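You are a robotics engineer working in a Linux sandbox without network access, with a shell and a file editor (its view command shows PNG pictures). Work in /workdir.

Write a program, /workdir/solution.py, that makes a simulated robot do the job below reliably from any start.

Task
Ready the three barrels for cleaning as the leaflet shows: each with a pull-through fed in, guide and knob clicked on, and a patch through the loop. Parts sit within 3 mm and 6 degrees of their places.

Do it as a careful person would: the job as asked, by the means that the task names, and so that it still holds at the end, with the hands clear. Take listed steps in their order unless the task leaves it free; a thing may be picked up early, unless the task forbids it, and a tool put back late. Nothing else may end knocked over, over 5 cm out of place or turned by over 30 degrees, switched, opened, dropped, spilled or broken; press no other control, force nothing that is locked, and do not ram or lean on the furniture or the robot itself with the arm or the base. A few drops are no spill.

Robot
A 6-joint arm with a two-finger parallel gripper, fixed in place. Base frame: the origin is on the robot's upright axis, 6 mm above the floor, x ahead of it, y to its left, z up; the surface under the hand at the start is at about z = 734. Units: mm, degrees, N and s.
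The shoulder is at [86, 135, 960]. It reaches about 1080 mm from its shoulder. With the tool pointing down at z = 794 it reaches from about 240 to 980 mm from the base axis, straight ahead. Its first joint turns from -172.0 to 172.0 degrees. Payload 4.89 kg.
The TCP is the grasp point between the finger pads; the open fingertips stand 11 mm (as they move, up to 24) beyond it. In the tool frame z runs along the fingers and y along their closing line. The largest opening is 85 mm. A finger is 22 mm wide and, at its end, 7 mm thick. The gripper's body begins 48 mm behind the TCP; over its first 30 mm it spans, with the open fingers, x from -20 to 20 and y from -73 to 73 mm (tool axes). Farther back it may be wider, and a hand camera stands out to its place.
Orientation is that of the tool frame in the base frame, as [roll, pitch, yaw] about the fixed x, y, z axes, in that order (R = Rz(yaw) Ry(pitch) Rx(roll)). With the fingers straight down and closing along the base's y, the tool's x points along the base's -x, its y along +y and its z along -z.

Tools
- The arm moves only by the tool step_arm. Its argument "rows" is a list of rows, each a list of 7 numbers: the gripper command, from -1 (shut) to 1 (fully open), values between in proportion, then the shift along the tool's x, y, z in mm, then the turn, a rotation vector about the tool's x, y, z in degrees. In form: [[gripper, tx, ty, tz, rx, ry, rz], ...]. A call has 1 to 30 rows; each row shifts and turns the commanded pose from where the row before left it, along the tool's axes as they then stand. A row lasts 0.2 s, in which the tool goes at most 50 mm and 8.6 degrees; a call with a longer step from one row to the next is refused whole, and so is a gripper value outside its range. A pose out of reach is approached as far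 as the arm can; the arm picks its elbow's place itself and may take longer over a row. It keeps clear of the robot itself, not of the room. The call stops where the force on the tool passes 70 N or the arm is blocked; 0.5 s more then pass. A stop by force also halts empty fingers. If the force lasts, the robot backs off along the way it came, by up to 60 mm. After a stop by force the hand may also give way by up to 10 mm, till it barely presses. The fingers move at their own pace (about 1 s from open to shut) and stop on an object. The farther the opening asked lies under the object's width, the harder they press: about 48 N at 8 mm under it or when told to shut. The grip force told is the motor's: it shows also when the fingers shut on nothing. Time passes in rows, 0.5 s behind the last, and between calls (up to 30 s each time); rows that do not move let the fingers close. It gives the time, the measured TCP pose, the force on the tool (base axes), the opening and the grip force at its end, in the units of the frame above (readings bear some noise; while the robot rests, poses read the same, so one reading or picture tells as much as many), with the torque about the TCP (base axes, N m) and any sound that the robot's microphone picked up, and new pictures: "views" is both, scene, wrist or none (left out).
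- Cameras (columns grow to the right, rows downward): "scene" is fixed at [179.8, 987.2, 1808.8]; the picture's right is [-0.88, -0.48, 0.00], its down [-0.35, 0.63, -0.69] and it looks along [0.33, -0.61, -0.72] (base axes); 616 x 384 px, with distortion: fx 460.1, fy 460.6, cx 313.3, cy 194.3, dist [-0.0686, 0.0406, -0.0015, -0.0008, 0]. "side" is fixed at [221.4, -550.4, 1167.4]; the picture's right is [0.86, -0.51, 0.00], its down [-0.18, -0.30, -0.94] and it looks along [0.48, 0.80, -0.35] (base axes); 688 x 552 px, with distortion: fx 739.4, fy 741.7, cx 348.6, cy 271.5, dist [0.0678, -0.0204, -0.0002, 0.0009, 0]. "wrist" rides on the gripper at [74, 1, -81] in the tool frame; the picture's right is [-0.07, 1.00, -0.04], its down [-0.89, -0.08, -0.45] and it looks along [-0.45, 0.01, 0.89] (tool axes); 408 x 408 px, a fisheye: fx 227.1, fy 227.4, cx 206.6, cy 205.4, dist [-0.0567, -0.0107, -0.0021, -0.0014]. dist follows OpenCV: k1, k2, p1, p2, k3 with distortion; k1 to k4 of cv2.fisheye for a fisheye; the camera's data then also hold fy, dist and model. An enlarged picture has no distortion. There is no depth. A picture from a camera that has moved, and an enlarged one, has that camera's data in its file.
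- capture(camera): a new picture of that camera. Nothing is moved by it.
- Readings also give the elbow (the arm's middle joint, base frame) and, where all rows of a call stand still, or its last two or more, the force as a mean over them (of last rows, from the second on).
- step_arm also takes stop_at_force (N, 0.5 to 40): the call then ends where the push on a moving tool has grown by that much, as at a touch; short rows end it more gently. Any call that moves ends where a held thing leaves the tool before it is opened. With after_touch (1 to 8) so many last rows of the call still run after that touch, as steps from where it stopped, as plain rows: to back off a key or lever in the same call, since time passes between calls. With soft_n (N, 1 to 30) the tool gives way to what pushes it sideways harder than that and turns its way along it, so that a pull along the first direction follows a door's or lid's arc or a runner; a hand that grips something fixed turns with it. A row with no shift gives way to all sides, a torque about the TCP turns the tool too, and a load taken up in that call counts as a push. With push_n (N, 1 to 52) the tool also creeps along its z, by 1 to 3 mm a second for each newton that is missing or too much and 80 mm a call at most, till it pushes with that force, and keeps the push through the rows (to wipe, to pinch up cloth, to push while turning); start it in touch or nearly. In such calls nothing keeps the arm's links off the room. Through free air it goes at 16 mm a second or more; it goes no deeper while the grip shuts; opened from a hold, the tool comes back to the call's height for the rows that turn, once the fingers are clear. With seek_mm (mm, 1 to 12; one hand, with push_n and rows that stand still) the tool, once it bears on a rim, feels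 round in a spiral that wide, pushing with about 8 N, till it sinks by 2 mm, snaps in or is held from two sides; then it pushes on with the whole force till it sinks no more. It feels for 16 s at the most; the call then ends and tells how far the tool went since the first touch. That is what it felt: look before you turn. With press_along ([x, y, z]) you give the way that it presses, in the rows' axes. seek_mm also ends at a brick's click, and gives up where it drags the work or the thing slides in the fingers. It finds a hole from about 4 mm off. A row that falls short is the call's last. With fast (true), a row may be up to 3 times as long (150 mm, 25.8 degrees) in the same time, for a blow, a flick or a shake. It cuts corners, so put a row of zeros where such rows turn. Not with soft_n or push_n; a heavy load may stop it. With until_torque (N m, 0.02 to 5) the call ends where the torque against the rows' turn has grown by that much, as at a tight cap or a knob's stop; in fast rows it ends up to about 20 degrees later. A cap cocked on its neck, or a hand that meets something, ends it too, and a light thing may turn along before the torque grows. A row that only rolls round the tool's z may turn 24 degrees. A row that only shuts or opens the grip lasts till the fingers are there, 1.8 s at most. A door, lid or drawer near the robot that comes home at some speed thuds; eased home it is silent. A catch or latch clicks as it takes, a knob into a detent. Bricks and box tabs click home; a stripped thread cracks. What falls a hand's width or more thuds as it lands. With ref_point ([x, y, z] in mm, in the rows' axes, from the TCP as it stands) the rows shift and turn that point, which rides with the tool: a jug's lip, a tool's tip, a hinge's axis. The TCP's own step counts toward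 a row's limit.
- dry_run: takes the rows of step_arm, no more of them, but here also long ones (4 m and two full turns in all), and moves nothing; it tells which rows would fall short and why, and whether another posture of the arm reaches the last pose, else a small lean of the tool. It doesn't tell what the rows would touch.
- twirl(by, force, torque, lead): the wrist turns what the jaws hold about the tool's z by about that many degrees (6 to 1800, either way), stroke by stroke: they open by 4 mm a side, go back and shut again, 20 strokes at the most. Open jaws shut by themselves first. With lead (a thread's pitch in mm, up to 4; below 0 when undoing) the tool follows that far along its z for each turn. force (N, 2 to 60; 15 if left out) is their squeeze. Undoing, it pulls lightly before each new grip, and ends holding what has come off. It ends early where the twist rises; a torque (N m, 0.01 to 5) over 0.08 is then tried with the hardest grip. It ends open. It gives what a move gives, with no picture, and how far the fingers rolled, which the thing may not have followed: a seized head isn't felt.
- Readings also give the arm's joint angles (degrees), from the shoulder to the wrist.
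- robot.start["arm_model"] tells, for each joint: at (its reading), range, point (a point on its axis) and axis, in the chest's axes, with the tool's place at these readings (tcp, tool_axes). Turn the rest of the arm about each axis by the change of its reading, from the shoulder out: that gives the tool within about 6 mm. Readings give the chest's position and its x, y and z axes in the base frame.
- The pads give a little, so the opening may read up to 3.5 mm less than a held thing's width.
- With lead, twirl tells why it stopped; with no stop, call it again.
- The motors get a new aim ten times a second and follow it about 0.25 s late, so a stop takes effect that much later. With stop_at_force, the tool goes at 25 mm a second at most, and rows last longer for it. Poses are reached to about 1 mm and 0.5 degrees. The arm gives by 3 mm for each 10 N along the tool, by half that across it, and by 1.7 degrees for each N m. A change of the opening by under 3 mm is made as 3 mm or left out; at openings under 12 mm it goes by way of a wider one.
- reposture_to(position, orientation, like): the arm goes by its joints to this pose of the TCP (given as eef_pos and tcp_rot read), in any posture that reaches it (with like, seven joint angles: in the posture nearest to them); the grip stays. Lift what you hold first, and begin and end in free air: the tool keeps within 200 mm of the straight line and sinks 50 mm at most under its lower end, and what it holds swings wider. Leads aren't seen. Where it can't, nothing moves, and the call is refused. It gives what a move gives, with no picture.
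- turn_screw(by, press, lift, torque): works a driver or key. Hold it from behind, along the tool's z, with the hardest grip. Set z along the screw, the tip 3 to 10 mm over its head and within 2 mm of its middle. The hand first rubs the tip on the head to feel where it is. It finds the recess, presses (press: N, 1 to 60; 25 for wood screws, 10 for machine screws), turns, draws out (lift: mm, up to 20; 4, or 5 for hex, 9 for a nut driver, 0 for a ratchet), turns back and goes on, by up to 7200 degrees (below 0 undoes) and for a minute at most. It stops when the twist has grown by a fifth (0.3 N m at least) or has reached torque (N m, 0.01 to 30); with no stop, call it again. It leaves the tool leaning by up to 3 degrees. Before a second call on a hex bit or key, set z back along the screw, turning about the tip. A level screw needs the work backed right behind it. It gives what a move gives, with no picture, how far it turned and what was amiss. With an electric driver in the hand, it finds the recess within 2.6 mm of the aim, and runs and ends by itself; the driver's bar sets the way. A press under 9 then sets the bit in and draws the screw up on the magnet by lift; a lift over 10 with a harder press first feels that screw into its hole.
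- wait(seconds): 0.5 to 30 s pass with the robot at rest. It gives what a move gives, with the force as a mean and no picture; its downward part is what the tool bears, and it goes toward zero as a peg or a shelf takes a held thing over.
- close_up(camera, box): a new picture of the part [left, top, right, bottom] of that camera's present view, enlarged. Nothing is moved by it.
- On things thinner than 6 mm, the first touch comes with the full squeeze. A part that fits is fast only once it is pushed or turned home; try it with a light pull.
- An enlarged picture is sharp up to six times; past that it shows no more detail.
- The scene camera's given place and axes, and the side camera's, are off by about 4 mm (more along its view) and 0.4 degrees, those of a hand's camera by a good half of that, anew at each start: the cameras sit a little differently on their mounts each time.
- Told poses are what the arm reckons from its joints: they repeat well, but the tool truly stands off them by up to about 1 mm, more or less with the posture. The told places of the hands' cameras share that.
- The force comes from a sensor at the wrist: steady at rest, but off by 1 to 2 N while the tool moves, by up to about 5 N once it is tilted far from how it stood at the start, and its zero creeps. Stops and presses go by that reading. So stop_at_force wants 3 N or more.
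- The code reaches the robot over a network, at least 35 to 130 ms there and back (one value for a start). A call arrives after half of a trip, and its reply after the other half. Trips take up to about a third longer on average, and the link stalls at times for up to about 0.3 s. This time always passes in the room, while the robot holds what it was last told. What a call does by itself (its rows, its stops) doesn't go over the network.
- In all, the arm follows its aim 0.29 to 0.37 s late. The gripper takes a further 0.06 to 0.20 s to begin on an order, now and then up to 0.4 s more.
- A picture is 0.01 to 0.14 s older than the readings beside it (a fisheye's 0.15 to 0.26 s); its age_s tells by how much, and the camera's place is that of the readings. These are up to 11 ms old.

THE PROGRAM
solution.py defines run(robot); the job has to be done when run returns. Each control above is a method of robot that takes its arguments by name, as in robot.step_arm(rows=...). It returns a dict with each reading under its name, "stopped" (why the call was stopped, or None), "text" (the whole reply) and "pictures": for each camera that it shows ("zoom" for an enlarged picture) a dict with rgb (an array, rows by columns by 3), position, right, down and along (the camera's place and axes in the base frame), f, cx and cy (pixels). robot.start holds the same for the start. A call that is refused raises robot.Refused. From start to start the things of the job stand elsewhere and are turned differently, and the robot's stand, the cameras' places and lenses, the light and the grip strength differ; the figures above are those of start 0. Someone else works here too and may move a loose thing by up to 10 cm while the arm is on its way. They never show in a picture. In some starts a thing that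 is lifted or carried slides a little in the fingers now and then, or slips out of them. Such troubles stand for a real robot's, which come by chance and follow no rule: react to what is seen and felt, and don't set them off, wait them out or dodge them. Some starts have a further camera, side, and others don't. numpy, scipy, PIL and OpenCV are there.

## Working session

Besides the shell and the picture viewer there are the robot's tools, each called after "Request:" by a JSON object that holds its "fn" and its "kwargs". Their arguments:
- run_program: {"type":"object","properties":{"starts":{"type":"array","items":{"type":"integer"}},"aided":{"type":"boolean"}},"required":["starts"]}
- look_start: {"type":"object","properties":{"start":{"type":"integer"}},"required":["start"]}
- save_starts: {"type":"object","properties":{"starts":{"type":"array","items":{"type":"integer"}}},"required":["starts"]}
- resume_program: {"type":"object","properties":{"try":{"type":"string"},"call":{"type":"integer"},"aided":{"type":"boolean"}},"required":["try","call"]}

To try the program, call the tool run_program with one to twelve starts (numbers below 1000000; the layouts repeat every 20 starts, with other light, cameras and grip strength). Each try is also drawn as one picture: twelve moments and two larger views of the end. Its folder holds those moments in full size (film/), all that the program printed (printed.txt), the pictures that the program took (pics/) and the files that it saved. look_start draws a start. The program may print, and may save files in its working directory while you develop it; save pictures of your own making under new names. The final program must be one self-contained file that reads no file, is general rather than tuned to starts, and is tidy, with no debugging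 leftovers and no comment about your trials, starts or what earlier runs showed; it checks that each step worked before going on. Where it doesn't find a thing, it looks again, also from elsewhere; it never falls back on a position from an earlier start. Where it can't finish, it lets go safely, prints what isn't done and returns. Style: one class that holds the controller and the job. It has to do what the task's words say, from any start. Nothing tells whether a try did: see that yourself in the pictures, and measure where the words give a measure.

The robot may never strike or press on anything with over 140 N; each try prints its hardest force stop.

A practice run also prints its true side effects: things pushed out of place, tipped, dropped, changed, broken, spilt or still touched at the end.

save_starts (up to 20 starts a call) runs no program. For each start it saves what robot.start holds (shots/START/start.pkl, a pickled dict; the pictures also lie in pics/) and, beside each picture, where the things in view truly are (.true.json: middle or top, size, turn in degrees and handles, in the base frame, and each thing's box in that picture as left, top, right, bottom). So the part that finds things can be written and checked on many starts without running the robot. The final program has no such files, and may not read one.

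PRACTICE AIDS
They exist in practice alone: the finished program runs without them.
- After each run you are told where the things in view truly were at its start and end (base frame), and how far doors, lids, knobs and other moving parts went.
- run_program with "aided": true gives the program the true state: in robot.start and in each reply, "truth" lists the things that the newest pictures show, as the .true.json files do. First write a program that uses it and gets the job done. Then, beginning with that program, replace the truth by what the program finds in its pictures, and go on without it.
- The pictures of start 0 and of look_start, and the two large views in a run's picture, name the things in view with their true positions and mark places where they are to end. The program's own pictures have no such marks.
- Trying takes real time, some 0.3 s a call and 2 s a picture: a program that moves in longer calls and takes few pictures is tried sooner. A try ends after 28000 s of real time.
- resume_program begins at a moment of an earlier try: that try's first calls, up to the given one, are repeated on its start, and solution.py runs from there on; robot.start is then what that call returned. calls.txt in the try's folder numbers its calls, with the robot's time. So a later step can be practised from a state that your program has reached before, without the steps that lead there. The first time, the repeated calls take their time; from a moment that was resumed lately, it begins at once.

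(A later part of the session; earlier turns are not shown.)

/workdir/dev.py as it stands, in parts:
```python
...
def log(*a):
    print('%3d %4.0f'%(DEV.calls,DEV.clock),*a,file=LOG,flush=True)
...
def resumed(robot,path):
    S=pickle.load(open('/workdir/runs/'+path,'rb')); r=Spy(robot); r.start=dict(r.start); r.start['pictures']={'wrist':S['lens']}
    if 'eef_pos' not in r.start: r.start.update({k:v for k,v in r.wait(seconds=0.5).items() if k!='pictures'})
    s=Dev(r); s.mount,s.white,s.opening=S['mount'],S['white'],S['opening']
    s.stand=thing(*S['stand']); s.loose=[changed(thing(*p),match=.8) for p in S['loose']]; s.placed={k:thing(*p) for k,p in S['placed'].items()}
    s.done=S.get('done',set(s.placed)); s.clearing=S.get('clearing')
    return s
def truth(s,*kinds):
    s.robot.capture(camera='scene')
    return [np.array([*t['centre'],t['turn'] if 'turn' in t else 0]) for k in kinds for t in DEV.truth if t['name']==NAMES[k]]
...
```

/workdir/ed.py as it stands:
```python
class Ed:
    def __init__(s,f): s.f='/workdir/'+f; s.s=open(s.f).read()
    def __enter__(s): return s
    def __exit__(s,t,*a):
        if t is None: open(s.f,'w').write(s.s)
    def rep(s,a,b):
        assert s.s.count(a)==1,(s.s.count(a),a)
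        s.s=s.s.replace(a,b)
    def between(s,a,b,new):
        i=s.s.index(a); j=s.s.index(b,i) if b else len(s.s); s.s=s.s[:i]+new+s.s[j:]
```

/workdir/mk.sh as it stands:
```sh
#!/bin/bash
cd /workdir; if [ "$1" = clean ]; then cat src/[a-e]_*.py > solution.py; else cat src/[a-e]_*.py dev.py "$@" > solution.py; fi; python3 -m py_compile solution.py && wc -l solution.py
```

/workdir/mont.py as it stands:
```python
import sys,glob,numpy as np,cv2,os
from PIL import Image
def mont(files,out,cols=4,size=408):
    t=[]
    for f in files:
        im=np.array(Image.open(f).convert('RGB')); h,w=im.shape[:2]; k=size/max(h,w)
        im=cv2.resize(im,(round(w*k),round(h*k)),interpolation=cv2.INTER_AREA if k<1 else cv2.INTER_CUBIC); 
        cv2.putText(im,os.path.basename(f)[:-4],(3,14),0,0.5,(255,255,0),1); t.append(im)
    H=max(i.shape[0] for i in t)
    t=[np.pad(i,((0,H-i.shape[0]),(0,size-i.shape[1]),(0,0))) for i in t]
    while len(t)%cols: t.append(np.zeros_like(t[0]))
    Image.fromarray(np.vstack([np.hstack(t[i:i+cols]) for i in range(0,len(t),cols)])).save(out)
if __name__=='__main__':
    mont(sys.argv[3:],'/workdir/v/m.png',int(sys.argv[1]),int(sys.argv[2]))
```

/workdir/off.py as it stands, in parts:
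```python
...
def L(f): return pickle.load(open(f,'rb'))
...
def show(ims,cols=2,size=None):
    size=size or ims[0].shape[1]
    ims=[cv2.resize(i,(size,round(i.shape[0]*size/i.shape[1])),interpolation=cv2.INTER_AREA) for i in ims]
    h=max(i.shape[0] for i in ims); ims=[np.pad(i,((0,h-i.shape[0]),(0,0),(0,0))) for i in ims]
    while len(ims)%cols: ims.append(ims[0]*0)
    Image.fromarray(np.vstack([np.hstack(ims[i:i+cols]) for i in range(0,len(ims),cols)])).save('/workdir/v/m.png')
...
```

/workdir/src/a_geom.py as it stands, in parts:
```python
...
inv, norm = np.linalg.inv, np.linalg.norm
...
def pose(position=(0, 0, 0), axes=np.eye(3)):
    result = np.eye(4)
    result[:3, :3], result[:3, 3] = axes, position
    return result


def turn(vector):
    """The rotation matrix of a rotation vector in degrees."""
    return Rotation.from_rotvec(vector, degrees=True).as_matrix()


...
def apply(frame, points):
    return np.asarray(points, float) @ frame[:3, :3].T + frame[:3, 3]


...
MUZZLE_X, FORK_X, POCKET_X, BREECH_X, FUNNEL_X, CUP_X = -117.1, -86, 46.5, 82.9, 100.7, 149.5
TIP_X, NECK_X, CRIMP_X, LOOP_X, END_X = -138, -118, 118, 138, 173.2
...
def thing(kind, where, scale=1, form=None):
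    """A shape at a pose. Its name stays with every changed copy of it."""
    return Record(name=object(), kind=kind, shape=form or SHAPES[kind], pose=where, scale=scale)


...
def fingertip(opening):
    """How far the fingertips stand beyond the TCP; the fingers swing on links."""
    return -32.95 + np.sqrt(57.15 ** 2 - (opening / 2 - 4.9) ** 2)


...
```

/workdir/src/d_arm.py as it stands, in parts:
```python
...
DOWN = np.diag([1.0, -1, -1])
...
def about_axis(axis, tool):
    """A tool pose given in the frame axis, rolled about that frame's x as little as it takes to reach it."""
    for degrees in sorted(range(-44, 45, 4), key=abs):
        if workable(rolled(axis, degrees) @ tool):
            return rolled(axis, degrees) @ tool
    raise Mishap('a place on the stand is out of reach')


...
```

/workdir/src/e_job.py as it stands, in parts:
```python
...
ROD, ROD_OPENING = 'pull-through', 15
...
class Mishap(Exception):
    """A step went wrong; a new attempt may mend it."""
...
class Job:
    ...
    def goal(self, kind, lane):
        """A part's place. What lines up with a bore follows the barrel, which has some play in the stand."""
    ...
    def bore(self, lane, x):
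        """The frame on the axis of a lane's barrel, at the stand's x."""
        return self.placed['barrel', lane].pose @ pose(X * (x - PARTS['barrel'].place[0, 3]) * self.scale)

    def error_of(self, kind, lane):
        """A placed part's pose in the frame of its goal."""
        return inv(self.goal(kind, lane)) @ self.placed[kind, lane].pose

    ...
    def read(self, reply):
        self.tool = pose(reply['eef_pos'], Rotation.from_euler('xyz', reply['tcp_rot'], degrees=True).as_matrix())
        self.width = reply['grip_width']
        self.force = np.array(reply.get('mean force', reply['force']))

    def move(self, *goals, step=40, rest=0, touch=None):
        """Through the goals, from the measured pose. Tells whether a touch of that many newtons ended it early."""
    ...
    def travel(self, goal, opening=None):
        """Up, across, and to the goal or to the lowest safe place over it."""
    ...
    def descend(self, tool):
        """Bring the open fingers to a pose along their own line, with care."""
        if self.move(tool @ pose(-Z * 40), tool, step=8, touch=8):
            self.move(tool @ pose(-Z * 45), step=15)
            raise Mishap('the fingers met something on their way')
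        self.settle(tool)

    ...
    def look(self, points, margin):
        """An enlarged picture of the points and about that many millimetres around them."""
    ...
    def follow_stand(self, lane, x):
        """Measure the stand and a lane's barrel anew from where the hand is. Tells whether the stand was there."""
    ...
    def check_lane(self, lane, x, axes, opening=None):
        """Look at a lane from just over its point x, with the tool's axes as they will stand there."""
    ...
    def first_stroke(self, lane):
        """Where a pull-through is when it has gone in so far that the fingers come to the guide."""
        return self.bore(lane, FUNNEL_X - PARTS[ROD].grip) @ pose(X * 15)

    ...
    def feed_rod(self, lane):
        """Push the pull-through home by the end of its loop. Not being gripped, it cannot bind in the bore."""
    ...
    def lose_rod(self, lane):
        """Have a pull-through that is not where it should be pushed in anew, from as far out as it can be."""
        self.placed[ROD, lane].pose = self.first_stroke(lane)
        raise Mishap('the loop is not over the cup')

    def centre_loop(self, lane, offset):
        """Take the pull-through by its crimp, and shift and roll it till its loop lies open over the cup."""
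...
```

```bash
cd /workdir/runs/036_start41 && cut -c1-150 log.txt; awk '$1<=34' moves.txt | cut -c1-130
```

```text
  0    0 ===== pull-through 0
  3  524  lane True 0.77 0.78 0.43 0.90 [-0.3  0.1  0. ] [0. 0. 0.] barrel [-0.2 -0.2] d001_lane
  7  532    STOP stopped in row 5: the force on the tool changed by as much a of 8 [0.3, 0.4, -0.3]
  8  532  lane True 0.74 0.46 0.43 0.00 [1.  0.4 0. ] [0.  0.  0.1] barrel [-0.2 -0.2] d002_lane
  9  534 MISHAP the pull-through sticks in the bore
 12  537  lane True 0.77 0.77 0.37 0.86 [-1.2 -0.7  0. ] [ 0.  0. -0.] barrel [-0.4 -0.2] d003_lane
 18  548    STOP stopped in row 7: the force on the tool changed by as much a of 8 [0.5, 0.3, -0.1]
 19  548  lane True 0.70 0.40 0.71 0.00 [1.4 0.1 0. ] [ 0.  0. -0.] barrel [-0.4 -0.2] d004_lane
 20  550 MISHAP the pull-through sticks in the bore
 23  553  lane True 0.75 0.76 0.37 0.86 [-1.3  0.1  0. ] [0. 0. 0.] barrel [-0.4 -0.2] d005_lane
 28  562  lane True 0.65 0.65 0.65 0.00 [-0.2 -0.5  0. ] [0. 0. 0.] barrel [-0.4 -0.2] d006_lane
 30  564  lane True 0.72 0.73 0.72 0.00 [-0.1  0.1  0. ] [ 0.  0. -0.] barrel [-0.4 -0.2] d007_lane
 32  567  lane True 0.66 0.66 0.67 0.00 [ 0.3 -0.1  0. ] [ 0.  0. -0.] barrel [-0.4 -0.2] d008_lane
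 34  570  lane True 0.71 0.70 0.71 0.00 [-0.2  0.1  0. ] [ 0.  0. -0.] barrel [-0.4 -0.2] d009_lane
 36  573  lane True 0.64 0.65 0.65 0.74 [-0.1  0.   0. ] [0.  0.  0.1] barrel [-0.2  0. ] d010_lane
 38  576  lane True 0.66 0.66 0.65 0.70 [0.3 0.2 0. ] [ 0.   0.  -0.1] barrel [-0.6  0. ] d011_lane
 42  586  lane True 0.67 0.30 0.56 0.00 [0.5 0.2 0. ] [0.  0.  0.1] barrel [-0.6  0. ] d012_lane
 43  586  loop True 0.62 [ 0.5 -0.3  0.4] roll -23 err [-0.1  0.1 -0.5]  d013_rod
 43  586 ===== pull-through -52.9
 51  594 inspect pull-through [712.1 220.7 759.8] ['0.84'] by [-0.3  0.4  0.6] [-2.2 -0.1 -0.2] err [-0.3 -0.2 -1.2] d014_ins
 51  594  grasp [-32.8   0.   18.1] tilt 2 roll 98 stretch 596 room 10.0  0.0s
 60  607  held 0.88  w 2.3 [-0.1 -0.  -0. ] [-0.  0.  0.] err [-0.  -0.4 -1.5] d015_held
 64  612  lane True 0.74 0.74 0.74 0.84 [-0.3 -0.   0. ] [0. 0. 0.] barrel [-0.4 -0.3] d016_lane
 66  614  held 0.85  w 2.3 [-0.  -0.1  0.1] [0.  0.7 0.1] err [-0.2 -1.1 -1.1] d017_held
 68  617  held 0.89  w 2.3 [ 0.  -0.2 -0.3] [ 0.  -0.   0.1] err [ 0.3 -0.4 -2.1] d018_held
 71  623  lane True 0.62 0.61 0.62 0.71 [-0.2  0.8  0. ] [0. 0. 0.] barrel [-0.5 -0.7] d019_lane
 76  629  lane True 0.76 0.35 0.76 0.86 [ 0.4 -0.9  0. ] [ 0.  0. -0.] barrel [-0.3 -0.3] d020_lane
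 82  640    STOP stopped in row 6: the force on the tool changed by as much a of 8 [1.1, 0.3, -0.2]
 83  640  lane True 0.69 0.46 0.44 0.00 [0.8 0.2 0. ] [ 0.  0. -0.] barrel [-0.3 -0.3] d021_lane
 84  642 MISHAP the pull-through sticks in the bore
 87  645  lane True 0.76 0.76 0.42 0.91 [-1.  -0.2  0. ] [0. 0. 0.] barrel [-0.3 -0.3] d022_lane
 94  656  lane True 0.70 0.70 0.39 0.00 [-0.5 -0.1  0. ] [0. 0. 0.] barrel [-0.3 -0.3] d023_lane
 96  660  lane True 0.73 0.73 0.73 0.00 [0.5 0.1 0. ] [0. 0. 0.] barrel [-0.3 -0.3] d024_lane
 98  662  lane True 0.67 0.67 0.68 0.00 [-0.1 -0.1  0. ] [ 0.  0. -0.] barrel [-0.3 -0.3] d025_lane
100  665  lane True 0.71 0.71 0.71 0.00 [-0.2  0.4  0. ] [ 0.   0.  -0.1] barrel [-0.3 -0.3] d026_lane
102  668  lane True 0.72 0.71 0.72 0.75 [-0.1 -0.5  0. ] [ 0.  0. -0.] barrel [-0.5 -0.3] d027_lane
104  671  lane True 0.69 0.69 0.69 0.81 [0.4 0.3 0. ] [0. 0. 0.] barrel [-0.7 -0.4] d028_lane
108  681  lane True 0.69 0.54 0.43 0.00 [0.2 0.3 0. ] [ 0.  0. -0.] barrel [-0.7 -0.4] d029_lane
109  681  loop True 0.66 [-0.7 -0.5  0.5] roll -23 err [-0.   0.  -0.3]  d030_rod
1 [816.1, 133.0, 842.0] [179.9, 0.6, 90.1] F [0.6, -0.4, -0.3] M [0.06, 0.06, -0.03] w 12.9 1 
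2 [817.3, 76.5, 865.9] [-179.7, 0.7, 90.6] F [0.32, -0.27, -0.18] M [0.01, 0.02, -0.02] w 0.0 7 
4 [817.5, -80.5, 840.5] [179.9, 0.5, 90.7] F [0.65, 0.09, 0.03] M [-0.11, 0.06, -0.01] w 0.0 6 
5 [817.5, -80.4, 791.2] [-180.0, 0.2, 90.3] F [0.4, 0.4, 0.4] M [-0.04, 0.07, -0.01] w 0.0 8 8
6 [817.5, -80.5, 791.4] [-180.0, 0.2, 90.3] F [0.0, 0.3, 0.5] M [-0.04, 0.0, -0.01] w 0.0 2 
7 [817.1, -69.2, 790.8] [-179.7, 0.8, 90.3] F [0.3, 0.4, -0.3] M [-0.05, 0.03, -0.02] w 0.0 8 3.5
9 [817.3, -72.7, 821.2] [-179.8, 0.8, 90.3] F [0.4, 0.0, 0.0] M [0.02, 0.03, -0.04] w 0.0 4 
10 [816.5, -73.1, 840.8] [-179.8, 0.8, 90.3] F [0.9, 0.7, 0.1] M [-0.09, 0.13, -0.03] w 0.0 1 
11 [816.9, 76.1, 866.8] [179.8, 0.6, 90.8] F [0.59, 0.24, 0.03] M [0.06, 0.01, -0.02] w 0.0 6 
13 [818.1, -80.8, 840.7] [179.9, 0.3, 90.7] F [0.57, -0.34, 0.14] M [-0.01, 0.06, -0.02] w 0.0 6 
14 [817.3, -80.3, 791.1] [-179.7, 0.6, 90.2] F [0.9, -0.1, -0.4] M [0.03, 0.12, -0.01] w 0.0 8 8
15 [817.3, -81.2, 791.4] [179.9, 0.3, 90.8] F [0.4, -0.3, 0.0] M [0.04, 0.06, -0.01] w 0.0 2 
16 [817.1, -80.1, 790.5] [179.9, 0.4, 90.7] F [-0.1, -0.4, -0.3] M [0.06, -0.03, -0.01] w 0.0 2 
17 [818.1, -80.4, 791.4] [-179.9, 0.8, 90.4] F [0.3, 0.3, 0.4] M [-0.04, 0.03, -0.01] w 0.0 2 
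18 [818.0, -62.4, 791.6] [-179.9, 0.8, 90.4] F [0.5, 0.3, -0.1] M [-0.04, 0.06, -0.01] w 0.0 8 3.5
20 [816.9, -66.4, 821.3] [180.0, 0.8, 90.4] F [0.6, 0.1, -0.5] M [-0.01, 0.07, -0.03] w 0.0 4 
21 [817.7, -66.1, 841.4] [-179.9, 0.5, 90.4] F [0.9, 0.3, 0.2] M [-0.02, 0.1, -0.02] w 0.0 1 
22 [816.1, 75.1, 866.2] [-179.9, 0.4, 90.4] F [0.01, 0.39, -0.23] M [0.05, -0.02, -0.02] w 0.0 6 
24 [818.3, -80.6, 841.4] [179.9, 0.8, 90.9] F [0.53, -0.53, -0.2] M [0.02, 0.08, -0.02] w 0.0 6 
25 [818.5, -80.6, 790.9] [-179.8, 0.4, 90.4] F [1.0, -0.1, -0.2] M [0.02, 0.12, 0.0] w 0.0 8 8
26 [817.8, -81.3, 791.2] [179.6, 0.6, 90.4] F [1.0, 0.0, 0.0] M [0.01, 0.13, -0.01] w 0.0 2 
27 [817.3, -54.3, 792.3] [-179.9, 0.5, 90.8] F [0.5, -1.7, -0.1] M [0.09, 0.04, -0.02] w 0.0 8 3.5
29 [817.5, -27.3, 793.3] [-179.9, 0.5, 90.3] F [0.6, -0.5, -0.3] M [0.09, 0.05, -0.01] w 0.0 8 3.5
31 [816.3, -1.1, 794.5] [-179.9, 0.5, 90.9] F [0.3, -0.1, -0.5] M [0.03, 0.02, -0.01] w 0.0 8 3.5
33 [816.6, 25.9, 795.6] [-179.9, 0.5, 90.4] F [0.1, -0.3, 0.4] M [0.04, -0.02, -0.01] w 0.0 8 3.5
```

```bash
cd /workdir && cat > x.py <<'EOF'
def main(robot):
    s=resumed(robot,'035_start41/state322.pkl'); lane=0; self=s
    s.placed[ROD,0]=thing(ROD,s.first_stroke(0),s.scale); s.opening=13
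    def pusher(along):
        behind = pose((END_X * self.scale + 11 + along, 0, fingertip(0) - 7 - along / 20), turn(Z * 180) @ DOWN)
        return about_axis(self.goal(ROD, lane), behind)
    start = self.error_of(ROD, lane)[0, 3] + 8
    self.check_lane(lane, CUP_X - 20, pusher(0)[:3, :3], 0)
    self.travel(pusher(start)); self.descend(pusher(start))
    for i,a in enumerate(np.arange(start-4,start-30,-2)):
        s.move(pusher(a),step=1,rest=4); 
        log('%.1f'%(start-a),s.tool[:3,3],s.force)
        if i%3==0:
            v=s.look(apply(s.tool,(30,0,20)),40); cv2.imwrite('p%d.png'%i,v.rgb[...,::-1]); log(truth(s,'stand',ROD))
EOF
./mk.sh x.py
```

```text
1406 solution.py
```

Request:
{"fn": "resume_program", "kwargs": {"try": "035_start41", "call": 352, "aided": true}}

```text
start 41: the program ran to its end; ended at 560 s after 30 calls; force stops 0; side effects: pt cable1 is still touched; picture: runs/037_start41/film.png
truly, at the start (base frame, mm): cleaning stand middle [815.0, 237.0, 762.0], turned -90.0 degrees; pistol barrel middle [763.0, 555.0, 761.0], turned -98.0 degrees; pull-through middle [655.0, 202.0, 761.0], turned 2.0 degrees; rolled patch middle [643.0, 11.0, 771.0], turned -120.0 degrees; pistol barrel middle [812.0, 548.0, 761.0], turned -98.0 degrees; pull-through middle [684.0, 203.0, 761.0], turned 2.0 degrees; rolled patch middle [641.0, -27.0, 771.0], turned -168.0 degrees; pistol barrel middle [861.0, 541.0, 761.0], turned -98.0 degrees; pull-through middle [712.0, 204.0, 761.0], turned 2.0 degrees; rolled patch middle [643.0, -67.0, 771.0], turned 56.0 degrees; bore guide middle [734.0, -115.0, 756.0], turned 120.0 degrees; pull knob middle [622.0, 560.0, 757.0], turned 179.0 degrees; bore guide middle [781.0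, -88.0, 756.0], turned 120.0 degrees; pull knob middle [621.0, 515.0, 757.0], turned 179.0 degrees; bore guide middle [829.0, -60.0, 756.0], turned 120.0 degrees; pull knob middle [620.0, 433.0, 757.0], turned 179.0 degrees
truly, at the end (base frame, mm): cleaning stand middle [815.0, 242.0, 762.0], turned -89.0 degrees; pistol barrel middle [864.0, 259.0, 777.0], turned -89.0 degrees; pull-through middle [864.0, 236.0, 780.0], turned 1.0 degrees; rolled patch middle [643.0, 11.0, 771.0], turned -120.0 degrees; pistol barrel middle [815.0, 258.0, 777.0], turned 90.0 degrees; pull-through middle [816.0, 104.0, 779.0], turned -4.0 degrees; rolled patch middle [641.0, -27.0, 771.0], turned -168.0 degrees; pistol barrel middle [765.0, 258.0, 777.0], turned -90.0 degrees; pull-through middle [713.0, 204.0, 761.0], turned 2.0 degrees; rolled patch middle [643.0, -67.0, 771.0], turned 56.0 degrees; bore guide middle [865.0, 162.0, 782.0], turned -128.0 degrees; pull knob middle [622.0, 560.0, 757.0], turned 179.0 degrees; bore guide middle [816.0, 162.0, 782.0], turned 36.0 degrees; pull knob middle [621.0, 515.0, 757.0], turned 179.0 degrees; bore guide middle [765.0, 161.0, 782.0], turned -40.0 degrees; pull knob middle [620.0, 433.0, 757.0], turned 179.0 degrees
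calls 30 pics 6 real 42 cpu 1
```

```bash
cd /workdir/runs/037_start41 && cut -c1-190 log.txt; python3 ../../mont.py 5 320 p0.png p3.png p6.png p9.png p12.png
```

```text
  3  524  lane True 0.77 0.77 0.44 0.88 [-0.2 -0.1  0. ] [0.  0.  0.1] barrel [-0.3 -0.2] d001_lane
  8  534 4.0 [817.4 -77.3 790.9] [ 1.1 -0.1 -0.1]
 10  534 [array([815., 242., 762.,   0.]), array([864., 236., 780.,   0.]), array([816.,  84., 778.,   0.]), array([713., 204., 761.,   0.])]
 11  537 6.0 [817.6 -74.5 790.8] [0.3 0.2 0.1]
 12  538 8.0 [817.5 -72.6 791.7] [ 0.5 -0.2  0.3]
 13  540 10.0 [817.5 -70.6 791.5] [ 0.5 -0.9  0.3]
 15  540 [array([815., 242., 762.,   0.]), array([864., 236., 780.,   0.]), array([816.,  86., 778.,   0.]), array([713., 204., 761.,   0.])]
 16  543 12.0 [818.2 -68.6 791.5] [ 0.  -1.4  0.3]
 17  545 14.0 [817.4 -67.2 791.9] [ 0.3 -1.   0.2]
 18  547 16.0 [817.2 -65.  792. ] [ 0.3 -0.8  0.5]
 20  547 [array([815., 242., 762.,   0.]), array([864., 236., 780.,   0.]), array([816.,  91., 778.,   0.]), array([713., 204., 761.,   0.])]
 21  550 18.0 [817.7 -62.7 791.6] [ 0.9 -2.5  0.7]
 22  552 20.0 [817.5 -60.7 791.8] [ 0.3 -1.9  0.3]
 23  554 22.0 [817.3 -58.5 791.8] [ 0.2 -1.9  0.4]
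 25  554 [array([815., 242., 762.,   0.]), array([864., 236., 780.,   0.]), array([816.,  98., 778.,   0.]), array([713., 204., 761.,   0.])]
 26  556 24.0 [817.1 -56.3 792. ] [ 0.  -2.2  0.6]
 27  558 26.0 [817.8 -54.9 791.4] [ 0.1 -2.1  0.4]
 28  560 28.0 [817.3 -52.6 792.3] [ 0.6 -2.2  0.1]
 30  560 [array([815., 242., 762.,   0.]), array([864., 236., 780.,   0.]), array([816., 104., 779.,   0.]), array([713., 204., 761.,   0.])]
```

View /workdir/v/m.png

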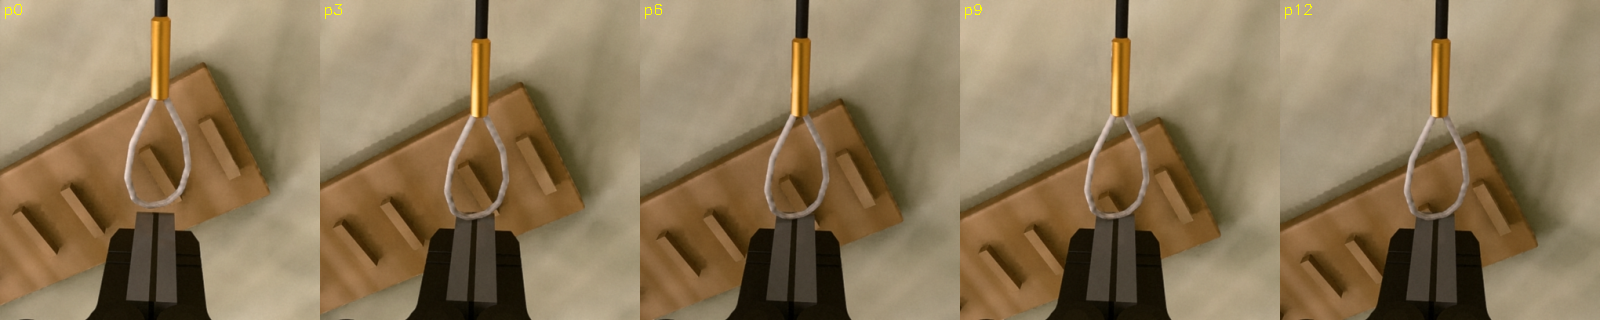

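```bash
cd /workdir && cat > e1.py <<'EOF'
from ed import Ed
with Ed('src/e_job.py') as e:
    e.between("    def feed_rod(self, lane):","    def lose_rod(",'''    def feed_rod(self, lane):
        """Push the pull-through home by the end of its loop, so that it finds its own way through the bore.

        It sags while it stands far out, so the fingers rise at first. Where it binds, they back off to free it.
        """
        def pusher(along):
            sag = 0.22 * max(along / self.scale - 115, 0)
            behind = pose((END_X * self.scale + 11 + along, 0, fingertip(0) - 7 - sag), turn(Z * 180) @ DOWN)
            return about_axis(self.goal(ROD, lane), behind)

        along = self.error_of(ROD, lane)[0, 3] + 8
        self.check_lane(lane, CUP_X - 20, pusher(0)[:3, :3], 0)
        self.travel(pusher(along))
        self.descend(pusher(along))
        for _ in range(9):
            before = self.stand.pose
            bound = self.move(pusher(max(along - 30, 0)), step=4, rest=1, touch=3.5)
            if not self.follow_stand(lane, CUP_X - 40):
                break
            along = (inv(self.tool) @ pusher(0))[0, 3]
            self.placed[ROD, lane].pose = self.goal(ROD, lane) @ pose(X * along)
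            if along < 4:
                break
            if bound or norm((self.stand.pose - before)[:3, 3]) > 3:
                self.move(self.tool @ pose(-X * 4))
        self.move(self.tool @ pose(-X * 4), self.tool @ pose((-4, 0, -30)), step=10)
        if along >= 4:
            raise Mishap('the pull-through sticks in the bore')
        self.centre_loop(lane, 0)

''')
EOF
python3 e1.py; cd runs; for s in 40 41 42 43 44 45 46 47 48 49; do grep calib 035_start$s/log.txt | cut -c10-170; done; cd ..; cat > t1.py <<'EOF'
exec(open('off.py').read())
ims=[]
for s in (44,40,43,47):
    z=L('runs/035_start%d/d001_cal.pkl'%s)[-1]
    im=cv2.imdecode(z[1]['rgb'],1); ims.append(im)
    ims.append(cv2.imread('runs/035_start%d/d001_cal.png'%s)[:,-408:,::-1])
show(ims,4,408)
EOF
python3 t1.py
```

```text
calib [753.  162.2 733.7] [  -0.    -0.  -102.7] 0.975 ['0.82', '0.95'] [-0.6 -2.4  2.6] [-0.1  0.1  0.1] err [-0.   0.2 -0.4] d001_cal
calib [815.4 237.2 738.2] [  0.    0.  -89.9] 0.936 ['0.80', '0.95'] [-1.6 -2.5  4.7] [ 0.3 -0.1  0.2] err [ 0.4  0.2 -0.9] d001_cal
calib [840.4 234.4 728.6] [ -0.   -0.  -91.2] 1.057 ['0.88', '0.96'] [-0.2 -3.   1.2] [-0.1  0.1  0.1] err [-0.6  0.4 -1.6] d001_cal
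calib [791.8 230.8 743.3] [  0.    0.  -78.6] 0.919 ['0.85', '0.94'] [-1.2 -3.4 -2.6] [-0.3  0.1 -0.1] err [-0.2  0.8 -0.2] d001_cal
calib [859.4 193.7 744.5] [  0.    0.  -82.4] 0.913 ['0.80', '0.72'] [-0.2 -1.3 -1. ] [0.1 0.2 0. ] err [-0.6  0.7  5.9] d001_cal
calib [842.7 253.6 749.1] [  0.    0.  -83.4] 1.026 ['0.83', '0.95'] [-2.  -0.8  1.8] [-0.  -0.1 -0. ] err [-0.3  0.6  0.2] d001_cal
calib [840.9 209.2 731.2] [ -0.  -0. -92.] 1.035 ['0.84', '0.95'] [-2.2 -4.1 -5.7] [ 0.2 -0.2  0.1] err [-0.1  1.2 -0.4] d001_cal
calib [791.5 200.4 742.3] [ -0.   -0.  -98.4] 0.966 ['0.81', '0.91'] [-1.7 -1.  -1. ] [ 0.  -0.   0.1] err [-0.5  0.4 -1. ] d001_cal
calib [837.1 246.  746.3] [  0.    0.  -85.8] 0.945 ['0.82', '0.88'] [-2.   0.8  1.6] [-0.1  0.1 -0. ] err [0.1 2.  0.4] d001_cal
calib [847.1 223.9 745.3] [  0.   0. -84.] 0.934 ['0.82', '0.96'] [-3.  -1.9  0.2] [ 0.   0.  -0.1] err [ 0.1  0.9 -0.8] d001_cal
```

View /workdir/v/m.png

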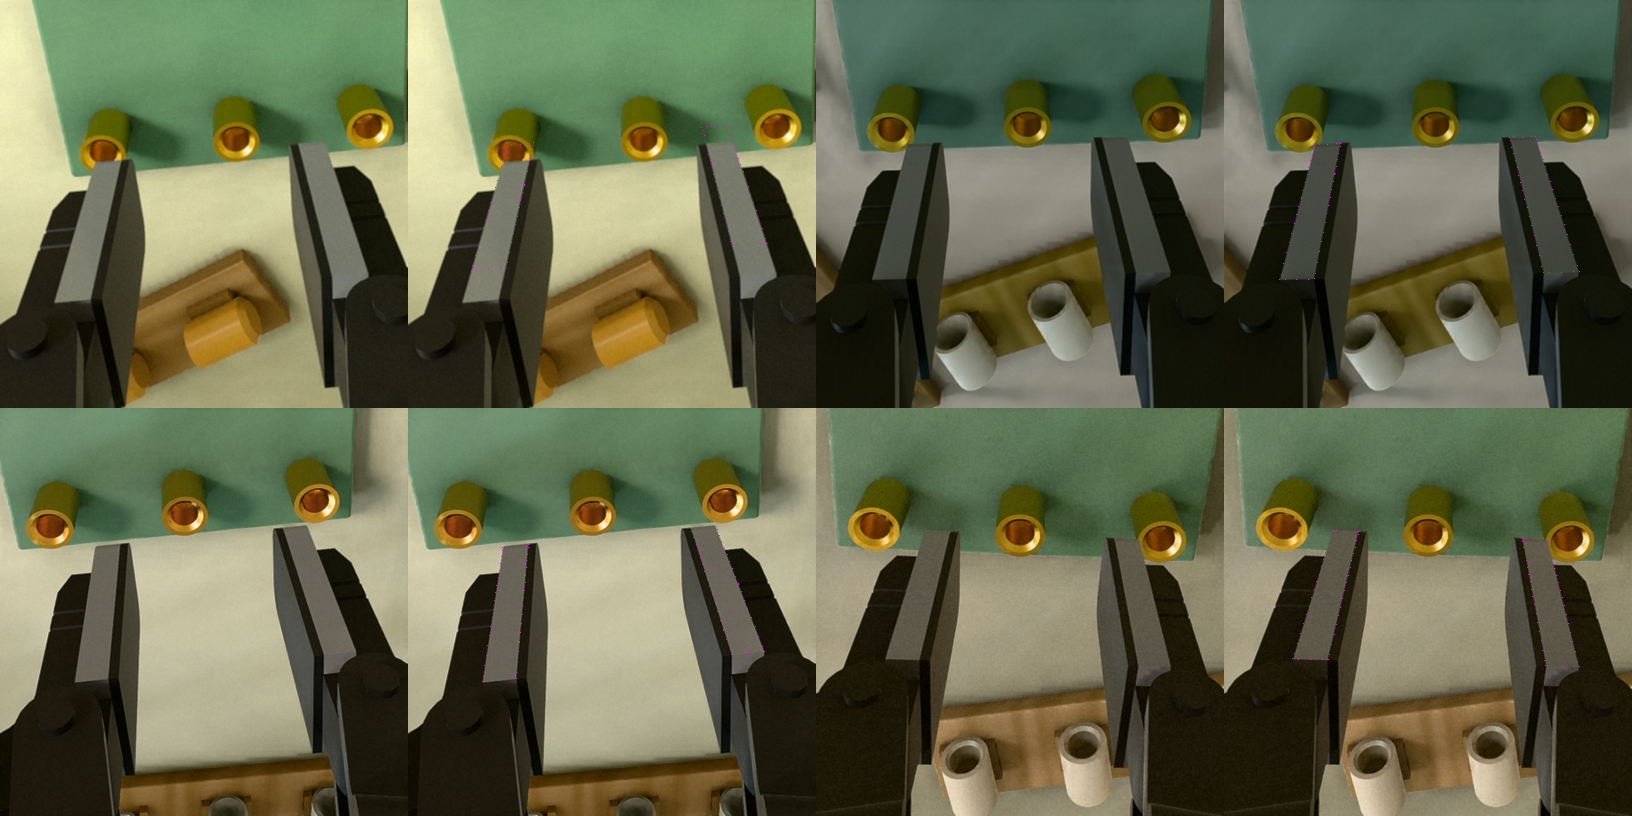

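```bash
cd /workdir/runs && grep -H -B3 "left the tool" */log.txt | grep -v "^--" | cut -c1-140 | grep -v inspect | tail -60; echo; grep -H SLID 035*/log.txt | cut -c1-130 | head -40
```

```text
019_start3/log.txt-260  360  lane ['0.75', '0.74'] [ 0.   0.  -0.6] [ 0.   0.  -0.1] barrel [-0.6  0.  -0. ] [ 0. -0.  0.] d043_lane
019_start3/log.txt-264  362  held 0.64 w 2.5 [1.4 0.  9.3] [0.  6.3 0. ] err [ 1.2  0.8 -1.8] d044_held
019_start3/log.txt-268  365  held 0.60 w 2.5 [-0.6 -0.1 -0.8] [ 0.  -2.9  0.2] err [  1.4  -0.  -12.3] d045_held
019_start3/log.txt:279  385    STOP stopped in row 3: the held thing left the tool; the commanded pose is now the measured one [0.0, -0.6, 0
019_start3/log.txt-    ~~~~~~~~~^^^^^^^^^^^^^^^^^^^^^^^
019_start3/log.txt-  File "solution.py", line 614, in move
019_start3/log.txt-    raise Mishap(reply['stopped'])
019_start3/log.txt:<run_path>.Mishap: stopped in row 3: the held thing left the tool; the commanded pose is now the measured one
035_start43/log.txt- 31   56  grasp [-23.    0.   18.2] tilt 0 roll -76 stretch 692 room 10.0  0.0s
035_start43/log.txt- 38   66  held 0.81  w 11.8 [ 0.   0.  -0.2] [-0.2 -0.  -0.3] err [ 0.2  0.2 -0.5] d003_held
035_start43/log.txt: 40   69    STOP stopped in row 2: the held thing left the tool; the commande of 2 [0.0, -0.3, 0.1]
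035_start43/log.txt: 40   69 MISHAP stopped in row 2: the held thing left the tool; the commanded pose is now the measured one
035_start44/log.txt-105  146  grasp [-22.5   0.   22.1] tilt 23 roll -85 stretch 794 room 10.0  0.0s
035_start44/log.txt-112  157  held 0.83  w 12.9 [ 0.3  0.  -0.2] [-0.7 -0.1 -0.1] err [-2.1 -0.   4.6] d017_held
035_start44/log.txt:114  160    STOP stopped in row 2: the held thing left the tool; the commande of 2 [-1.6, -2.1, -0.6]
035_start44/log.txt:114  160 MISHAP stopped in row 2: the held thing left the tool; the commanded pose is now the measured one
035_start44/log.txt-186  264 stock guide [714.8 562.  763. ] 0.85 [707.7 615.  763. ] 0.84 [720.5 522.3 765.1] 0.73
035_start44/log.txt-190  272  grasp [-0.9 -0.  23. ] tilt 16 roll -161 stretch 700 room 5.9  0.1s
035_start44/log.txt:195  282    STOP stopped in row 1: the held thing left the tool; the commande of 3 [-0.5, -0.7, 1.2]
035_start44/log.txt:195  282 MISHAP stopped in row 1: the held thing left the tool; the commanded pose is now the measured one
035_start44/log.txt-200  292  grasp [ 0.9  0.  23.2] tilt 16 roll 19 stretch 702 room 3.2  0.1s
035_start44/log.txt:205  302    STOP stopped in row 1: the held thing left the tool; the commande of 3 [-0.3, -0.5, 0.0]
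035_start44/log.txt:205  302 MISHAP stopped in row 1: the held thing left the tool; the commanded pose is now the measured one
035_start44/log.txt-210  311  grasp [-0.9  0.  25. ] tilt 19 roll -163 stretch 747 room 0.7  0.1s
035_start44/log.txt:215  321    STOP stopped in row 1: the held thing left the tool; the commande of 3 [0.4, -0.2, 0.9]
035_start44/log.txt:215  321 MISHAP stopped in row 1: the held thing left the tool; the commanded pose is now the measured one
035_start45/log.txt- 69   94  grasp [-25.2  -0.   22.6] tilt 16 roll -67 stretch 792 room 10.0  0.0s
035_start45/log.txt- 76  103  held 0.74  w 14.3 [ 0.3 -0.1  0.2] [-0.3 -0.1  0.2] err [-0.   0.9 -0.7] d010_held
035_start45/log.txt: 77  104    STOP stopped in row 4: the held thing left the tool; the commande of 4 [-0.4, -0.4, 0.1]
035_start45/log.txt: 77  104 MISHAP stopped in row 4: the held thing left the tool; the commanded pose is now the measured one
035_start45/log.txt-680  989  grasp [ 0.  -0.  35.6] tilt 0 roll 36 stretch 497 room 10.0  0.0s
035_start45/log.txt-687  998  held 0.52  w 6.3 [ 0.  -0.3 -0.1] [0.3 0.  0. ] err [ 0.1 -0.1 -2.1] d134_held
035_start45/log.txt:688 1000    STOP stopped in row 4: the held thing left the tool; the commande of 4 [0.2, -0.8, -0.1]
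035_start45/log.txt:688 1000 MISHAP stopped in row 4: the held thing left the tool; the commanded pose is now the measured one
035_start45/log.txt-782 1131  grasp [-0.   0.  35.6] tilt 1 roll 41 stretch 652 room 8.3  0.0s
035_start45/log.txt-788 1139  held 0.56  w 6.6 [ 0.1 -0.9  0.1] [ 0.7 -0.  -0. ] err [ 0.6 -0.3 -0.2] d153_held
035_start45/log.txt:789 1141    STOP stopped in row 4: the held thing left the tool; the commande of 4 [-0.1, -0.5, -0.1]
035_start45/log.txt:789 1141 MISHAP stopped in row 4: the held thing left the tool; the commanded pose is now the measured one
035_start47/log.txt-103  140  grasp [-24.1  -0.   18.2] tilt 0 roll -55 stretch 761 room 10.0  0.0s
035_start47/log.txt-112  152  held 0.84  w 12.2 [-0.1  0.  -0.1] [-0.1 -0.1  0.1] err [ 0.2  0.  -2.3] d017_held
035_start47/log.txt:114  155    STOP stopped in row 2: the held thing left the tool; the commande of 2 [-0.2, 0.2, 0.1]
035_start47/log.txt:114  155 MISHAP stopped in row 2: the held thing left the tool; the commanded pose is now the measured one
035_start48/log.txt-104  152  grasp [-23.3  -0.   22.3] tilt 19 roll -65 stretch 789 room 10.0  0.0s
035_start48/log.txt-111  162  held 0.79  w 13.3 [-0.1 -0.1 -0.3] [-0.5  0.1  0.2] err [-0.1  1.7 -0.4] d017_held
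035_start48/log.txt:112  164    STOP stopped in row 4: the held thing left the tool; the commande of 4 [-0.4, -0.5, -0.2]
035_start48/log.txt:112  164 MISHAP stopped in row 4: the held thing left the tool; the commanded pose is now the measured one
035_start48/log.txt-536  818  lane True 0.60 0.60 0.60 0.28 [ 0.2 -0.1  0. ] [ 0.  0. -0.] barrel [0.1 1.1] d094_lane
035_start48/log.txt-539  826  lane True 0.65 0.37 0.43 0.00 [-0.3 -0.2  0. ] [0.  0.  0.1] barrel [0.1 1.1] d095_lane
035_start48/log.txt-540  826  loop True 0.76 [130.8   0.2  -0.2] roll -32 err [-0.1  5.4  2.9]  d096_rod
035_start48/log.txt:548  845    STOP stopped in row 2: the held thing left the tool; the commande of 3 [0.4, 0.1, 1.3]
035_start48/log.txt:548  845 MISHAP stopped in row 2: the held thing left the tool; the commanded pose is now the measured one
035_start48/log.txt-605  927  lane True 0.59 0.59 0.60 0.27 [0.4 0.1 0. ] [0.  0.  0.1] barrel [0.1 1.1] d105_lane
035_start48/log.txt-608  935  lane True 0.66 0.30 0.45 0.00 [-0.   0.2  0. ] [ 0.  0. -0.] barrel [0.1 1.1] d106_lane
035_start48/log.txt-609  935  loop True 0.74 [114.1  -0.5   0.4] roll -36 err [0.2 4.3 2.7]  d107_rod
035_start48/log.txt:616  954    STOP stopped in row 1: the held thing left the tool; the commande of 2 [-2.0, -2.2, 2.4]
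035_start48/log.txt:616  954 MISHAP stopped in row 1: the held thing left the tool; the commanded pose is now the measured one

035_start40/log.txt:1209 1897  held 0.56 SLID w 6.4 [ 0.3  0.1 -1.3] [-0.3  1.2  0. ] err [-0.   0.3 -1.9] d254_held
035_start40/log.txt:1216 1905  held 0.70 SLID w 6.4 [-7.5 -0.7  1.1] [  0.6 -14.7   0.1] err [-0.2 -0.2 -0.8] d256_held
035_start40/log.txt:1222 1913  held 0.82 SLID w 6.4 [-2.5 -0.1  0.6] [-0.  -3.6 -0. ] err [ 3.2 -6.  -3.4] d257_held
035_start40/log.txt:1227 1920  held 0.65 SLID w 6.4 [-1.8  0.4  0.4] [-0.7 -2.8 -0.3] err [ 4.9 -8.  -4.8] d258_held
035_start40/log.txt:1253 1955  held 0.73 SLID w 7.1 [-1.5  0.   0.6] [-0.1  1.7  0. ] err [-0.2 -0.4 -1.1] d264_held
035_start40/log.txt:1433 2231  held 0.67 SLID w 6.4 [-5.3 -0.3  0.5] [ 0.6 -8.7  0. ] err [-0.6 -0.9 -1. ] d287_held
035_start40/log.txt:1435 2233  held 0.63 SLID w 6.4 [-2.6 -0.3 -0.1] [ 0.  -5.4  0. ] err [ 3.2  3.1 -2.2] d288_held
035_start40/log.txt:1439 2238  held 0.84 SLID w 6.4 [-1.7 -0.3 -0. ] [-0.6 -2.4 -0.2] err [ 5.   4.5 -3.5] d289_held
035_start41/log.txt:134  183  held 0.77 SLID w 12.5 [ 0.2 -0.6 -0.7] [ 4.1  0.1 -0.7] err [-1.5  0.1 -1.5] d023_held
035_start41/log.txt:1007 1523  held 0.69 SLID w 6.9 [-0.5 -0.  -0.3] [-0.1  1.6  0. ] err [ 0.2 -0.1 -2.5] d175_held
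035_start41/log.txt:1009 1526  held 0.71 SLID w 6.9 [-2.4  0.2  3.2] [ 0.7  1.6 -0. ] err [ 0.5 -0.4 -2.4] d176_held
035_start41/log.txt:1043 1575  held 0.72 SLID w 6.9 [-2.3  0.   0.8] [-0.1 -1.2 -0. ] err [ 0.6 -0.1 -1.7] d183_held
035_start41/log.txt:1045 1578  held 0.76 SLID w 6.9 [0.5 0.1 0.5] [-0.1  2.9  0. ] err [ 2.3 -1.4 -2.5] d184_held
035_start42/log.txt:213  318  held 0.87 SLID w 23.2 [ 0.2  0.  -1.2] [ 0.  -0.  -0.1] err [-0.5  0.2 -3.8] d038_held
035_start42/log.txt:434  660  held 0.74 SLID w 23.7 [-0.4  0.  -0.6] [-0.  -4.3  0.3] err [ 0.   0.3 -5.4] d082_held
035_start42/log.txt:664 1040  held 0.77 SLID w 8.0 [ 0.4 -0.  -1.2] [-0.1  2.   0. ] err [ 0.3 -0.  -3.4] d137_held
035_start42/log.txt:688 1074  held 0.74 SLID w 7.7 [-4.2 -0.   2. ] [ 0.1 -2.3  0. ] err [ 0.2  0.  -3.3] d142_held
035_start42/log.txt:701 1091  held 0.70 SLID w 7.7 [-3.  -0.1 -3.1] [-0.   3.9  0. ] err [ 3.  -3.5 -6. ] d145_held
035_start42/log.txt:713 1106  held 0.66 SLID w 7.7 [ 1.  -0.1  1.2] [ 0.2  3.3 -0. ] err [ 5.3 -6.6 -2.9] d147_held
035_start42/log.txt:725 1122  held 0.68 SLID w 7.7 [-0.2 -0.   1.1] [ 0.4  1.9 -0. ] err [ 4.1 -5.8 -3.7] d149_held
035_start42/log.txt:816 1260  held 0.79 SLID w 7.7 [-1.9  0.1  2.1] [-0.  3.  0.] err [ 1.   0.3 -4. ] d164_held
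035_start43/log.txt:633  997  held 0.70 SLID w 6.7 [-1.1  0.2 -0.4] [-0.4 -0.7 -0. ] err [-0.2 -1.  -1.5] d127_held
035_start43/log.txt:677 1062  held 0.79 SLID w 6.7 [-0.  -0.1 -2. ] [ 0.3 -1.8  0. ] err [ 0.1 -0.1 -2.3] d135_held
035_start43/log.txt:701 1097  held 0.72 SLID w 6.3 [-1.4  0.2  1.7] [ 0.7  1.6 -0. ] err [-0.3 -0.1 -1.3] d140_held
035_start44/log.txt:150  208  held 0.52 SLID w 12.9 [-0.3 -0.3 -3.5] [ 7.  -3.6  0.2] err [ 3.   0.8 -2.2] d023_held
035_start45/log.txt:227  326  held 0.77 SLID w 22.8 [-0.1 -0.  -0.6] [0.  0.2 0.4] err [-0.1 -0.7 -2.1] d040_held
035_start45/log.txt:555  804  held 0.74 SLID w 22.8 [-0.6  0.  -0.4] [ 0. -6.  0.] err [-0.1  0.3 -3.1] d104_held
035_start45/log.txt:662  964  held 0.74 SLID w 7.7 [-1.9  0.1  3.2] [ 0.2  2.8 -0. ] err [-0.1 -0.4 -1.2] d129_held
035_start45/log.txt:728 1056  held 0.68 SLID w 7.3 [-1.9  0.1 -0.5] [-0.2 -5.4 -0. ] err [  0.2  -0.7 -10.1] d140_held
035_start45/log.txt:730 1059  held 0.68 SLID w 7.3 [ 0.7  0.  -0.6] [ 0. -1.  0.] err [ 1.  -0.4 -9.6] d141_held
035_start45/log.txt:741 1075  held 0.70 SLID w 7.3 [-2. -0. -0.] [0.2 0.7 0. ] err [-0.2  0.2 -9.4] d143_held
035_start45/log.txt:764 1106  held 0.77 SLID w 7.7 [-0.6  0.   0.1] [-0.1  1.3  0. ] err [ 0.3 -0.5 -2.4] d148_held
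035_start46/log.txt:681 1100  held 0.68 SLID w 7.1 [-4.4  0.1 -0.2] [ 0.  -8.1 -0. ] err [-0.3  0.4 -2.2] d148_held
035_start46/log.txt:683 1102  held 0.74 SLID w 7.1 [-1.3  0.  -0. ] [-0.2 -2.7 -0. ] err [ 2.7 -2.4 -2.8] d149_held
035_start46/log.txt:686 1106  held 0.59 SLID w 7.1 [ 5.4  0.  -1.3] [-0.2  8.1 -0. ] err [ 3.7 -3.4 -2.4] d150_held
035_start46/log.txt:731 1171  held 0.78 SLID w 7.1 [-4.3  0.2  0.6] [-0.5 -8.9 -0. ] err [-0.7 -0.3 -0.3] d158_held
035_start46/log.txt:736 1178  held 0.71 SLID w 7.1 [-0.3 -0.   1.4] [0.2 1.6 0. ] err [ 3.   3.  -1.9] d159_held
035_start46/log.txt:742 1186  held 0.72 SLID w 7.1 [0.  0.2 0.9] [-0.3  1.7 -0. ] err [ 3.   2.7 -2.3] d160_held
035_start46/log.txt:753 1200  held 0.71 SLID w 7.1 [-0.3  0.   2.3] [0.4 3.7 0. ] err [ 2.8  2.7 -3.9] d162_held
035_start46/log.txt:759 1208  held 0.72 SLID w 7.1 [0.3 0.2 0.7] [-0.3  2.2 -0. ] err [ 3.7  3.1 -5.4] d163_held
```

```bash
cd /workdir && grep -n "def feed_rod" -A32 src/e_job.py | head -50; ls runs | tail -3
```

```text
541:    def feed_rod(self, lane):
542-        """Push the pull-through home by the end of its loop, so that it finds its own way through the bore.
543-
544-        It sags while it stands far out, so the fingers rise at first. Where it binds, they back off to free it.
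545-        """
546-        def pusher(along):
547-            sag = 0.22 * max(along / self.scale - 115, 0)
548-            behind = pose((END_X * self.scale + 11 + along, 0, fingertip(0) - 7 - sag), turn(Z * 180) @ DOWN)
549-            return about_axis(self.goal(ROD, lane), behind)
550-
551-        along = self.error_of(ROD, lane)[0, 3] + 8
552-        self.check_lane(lane, CUP_X - 20, pusher(0)[:3, :3], 0)
553-        self.travel(pusher(along))
554-        self.descend(pusher(along))
555-        for _ in range(9):
556-            before = self.stand.pose
557-            bound = self.move(pusher(max(along - 30, 0)), step=4, rest=1, touch=3.5)
558-            if not self.follow_stand(lane, CUP_X - 40):
559-                break
560-            along = (inv(self.tool) @ pusher(0))[0, 3]
561-            self.placed[ROD, lane].pose = self.goal(ROD, lane) @ pose(X * along)
562-            if along < 4:
563-                break
564-            if bound or norm((self.stand.pose - before)[:3, 3]) > 3:
565-                self.move(self.tool @ pose(-X * 4))
566-        self.move(self.tool @ pose(-X * 4), self.tool @ pose((-4, 0, -30)), step=10)
567-        if along >= 4:
568-            raise Mishap('the pull-through sticks in the bore')
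569-        self.centre_loop(lane, 0)
570-
571-    def lose_rod(self, lane):
572-        """Have a pull-through that is not where it should be pushed in anew, from as far out as it can be."""
573-        self.placed[ROD, lane].pose = self.first_stroke(lane)
035_start49
036_start41
037_start41
```

```bash
cd /workdir/runs && python3 ../mont.py 6 270 035_start40/d25[3-8]_held.png 035_start45/d13[4-9]_held.png 035_start45/d14[0-1]_held.png 035_start46/d14[6-9]_held.png 035_start42/d14[0-2]_held.png
```

```text
(no output)
```

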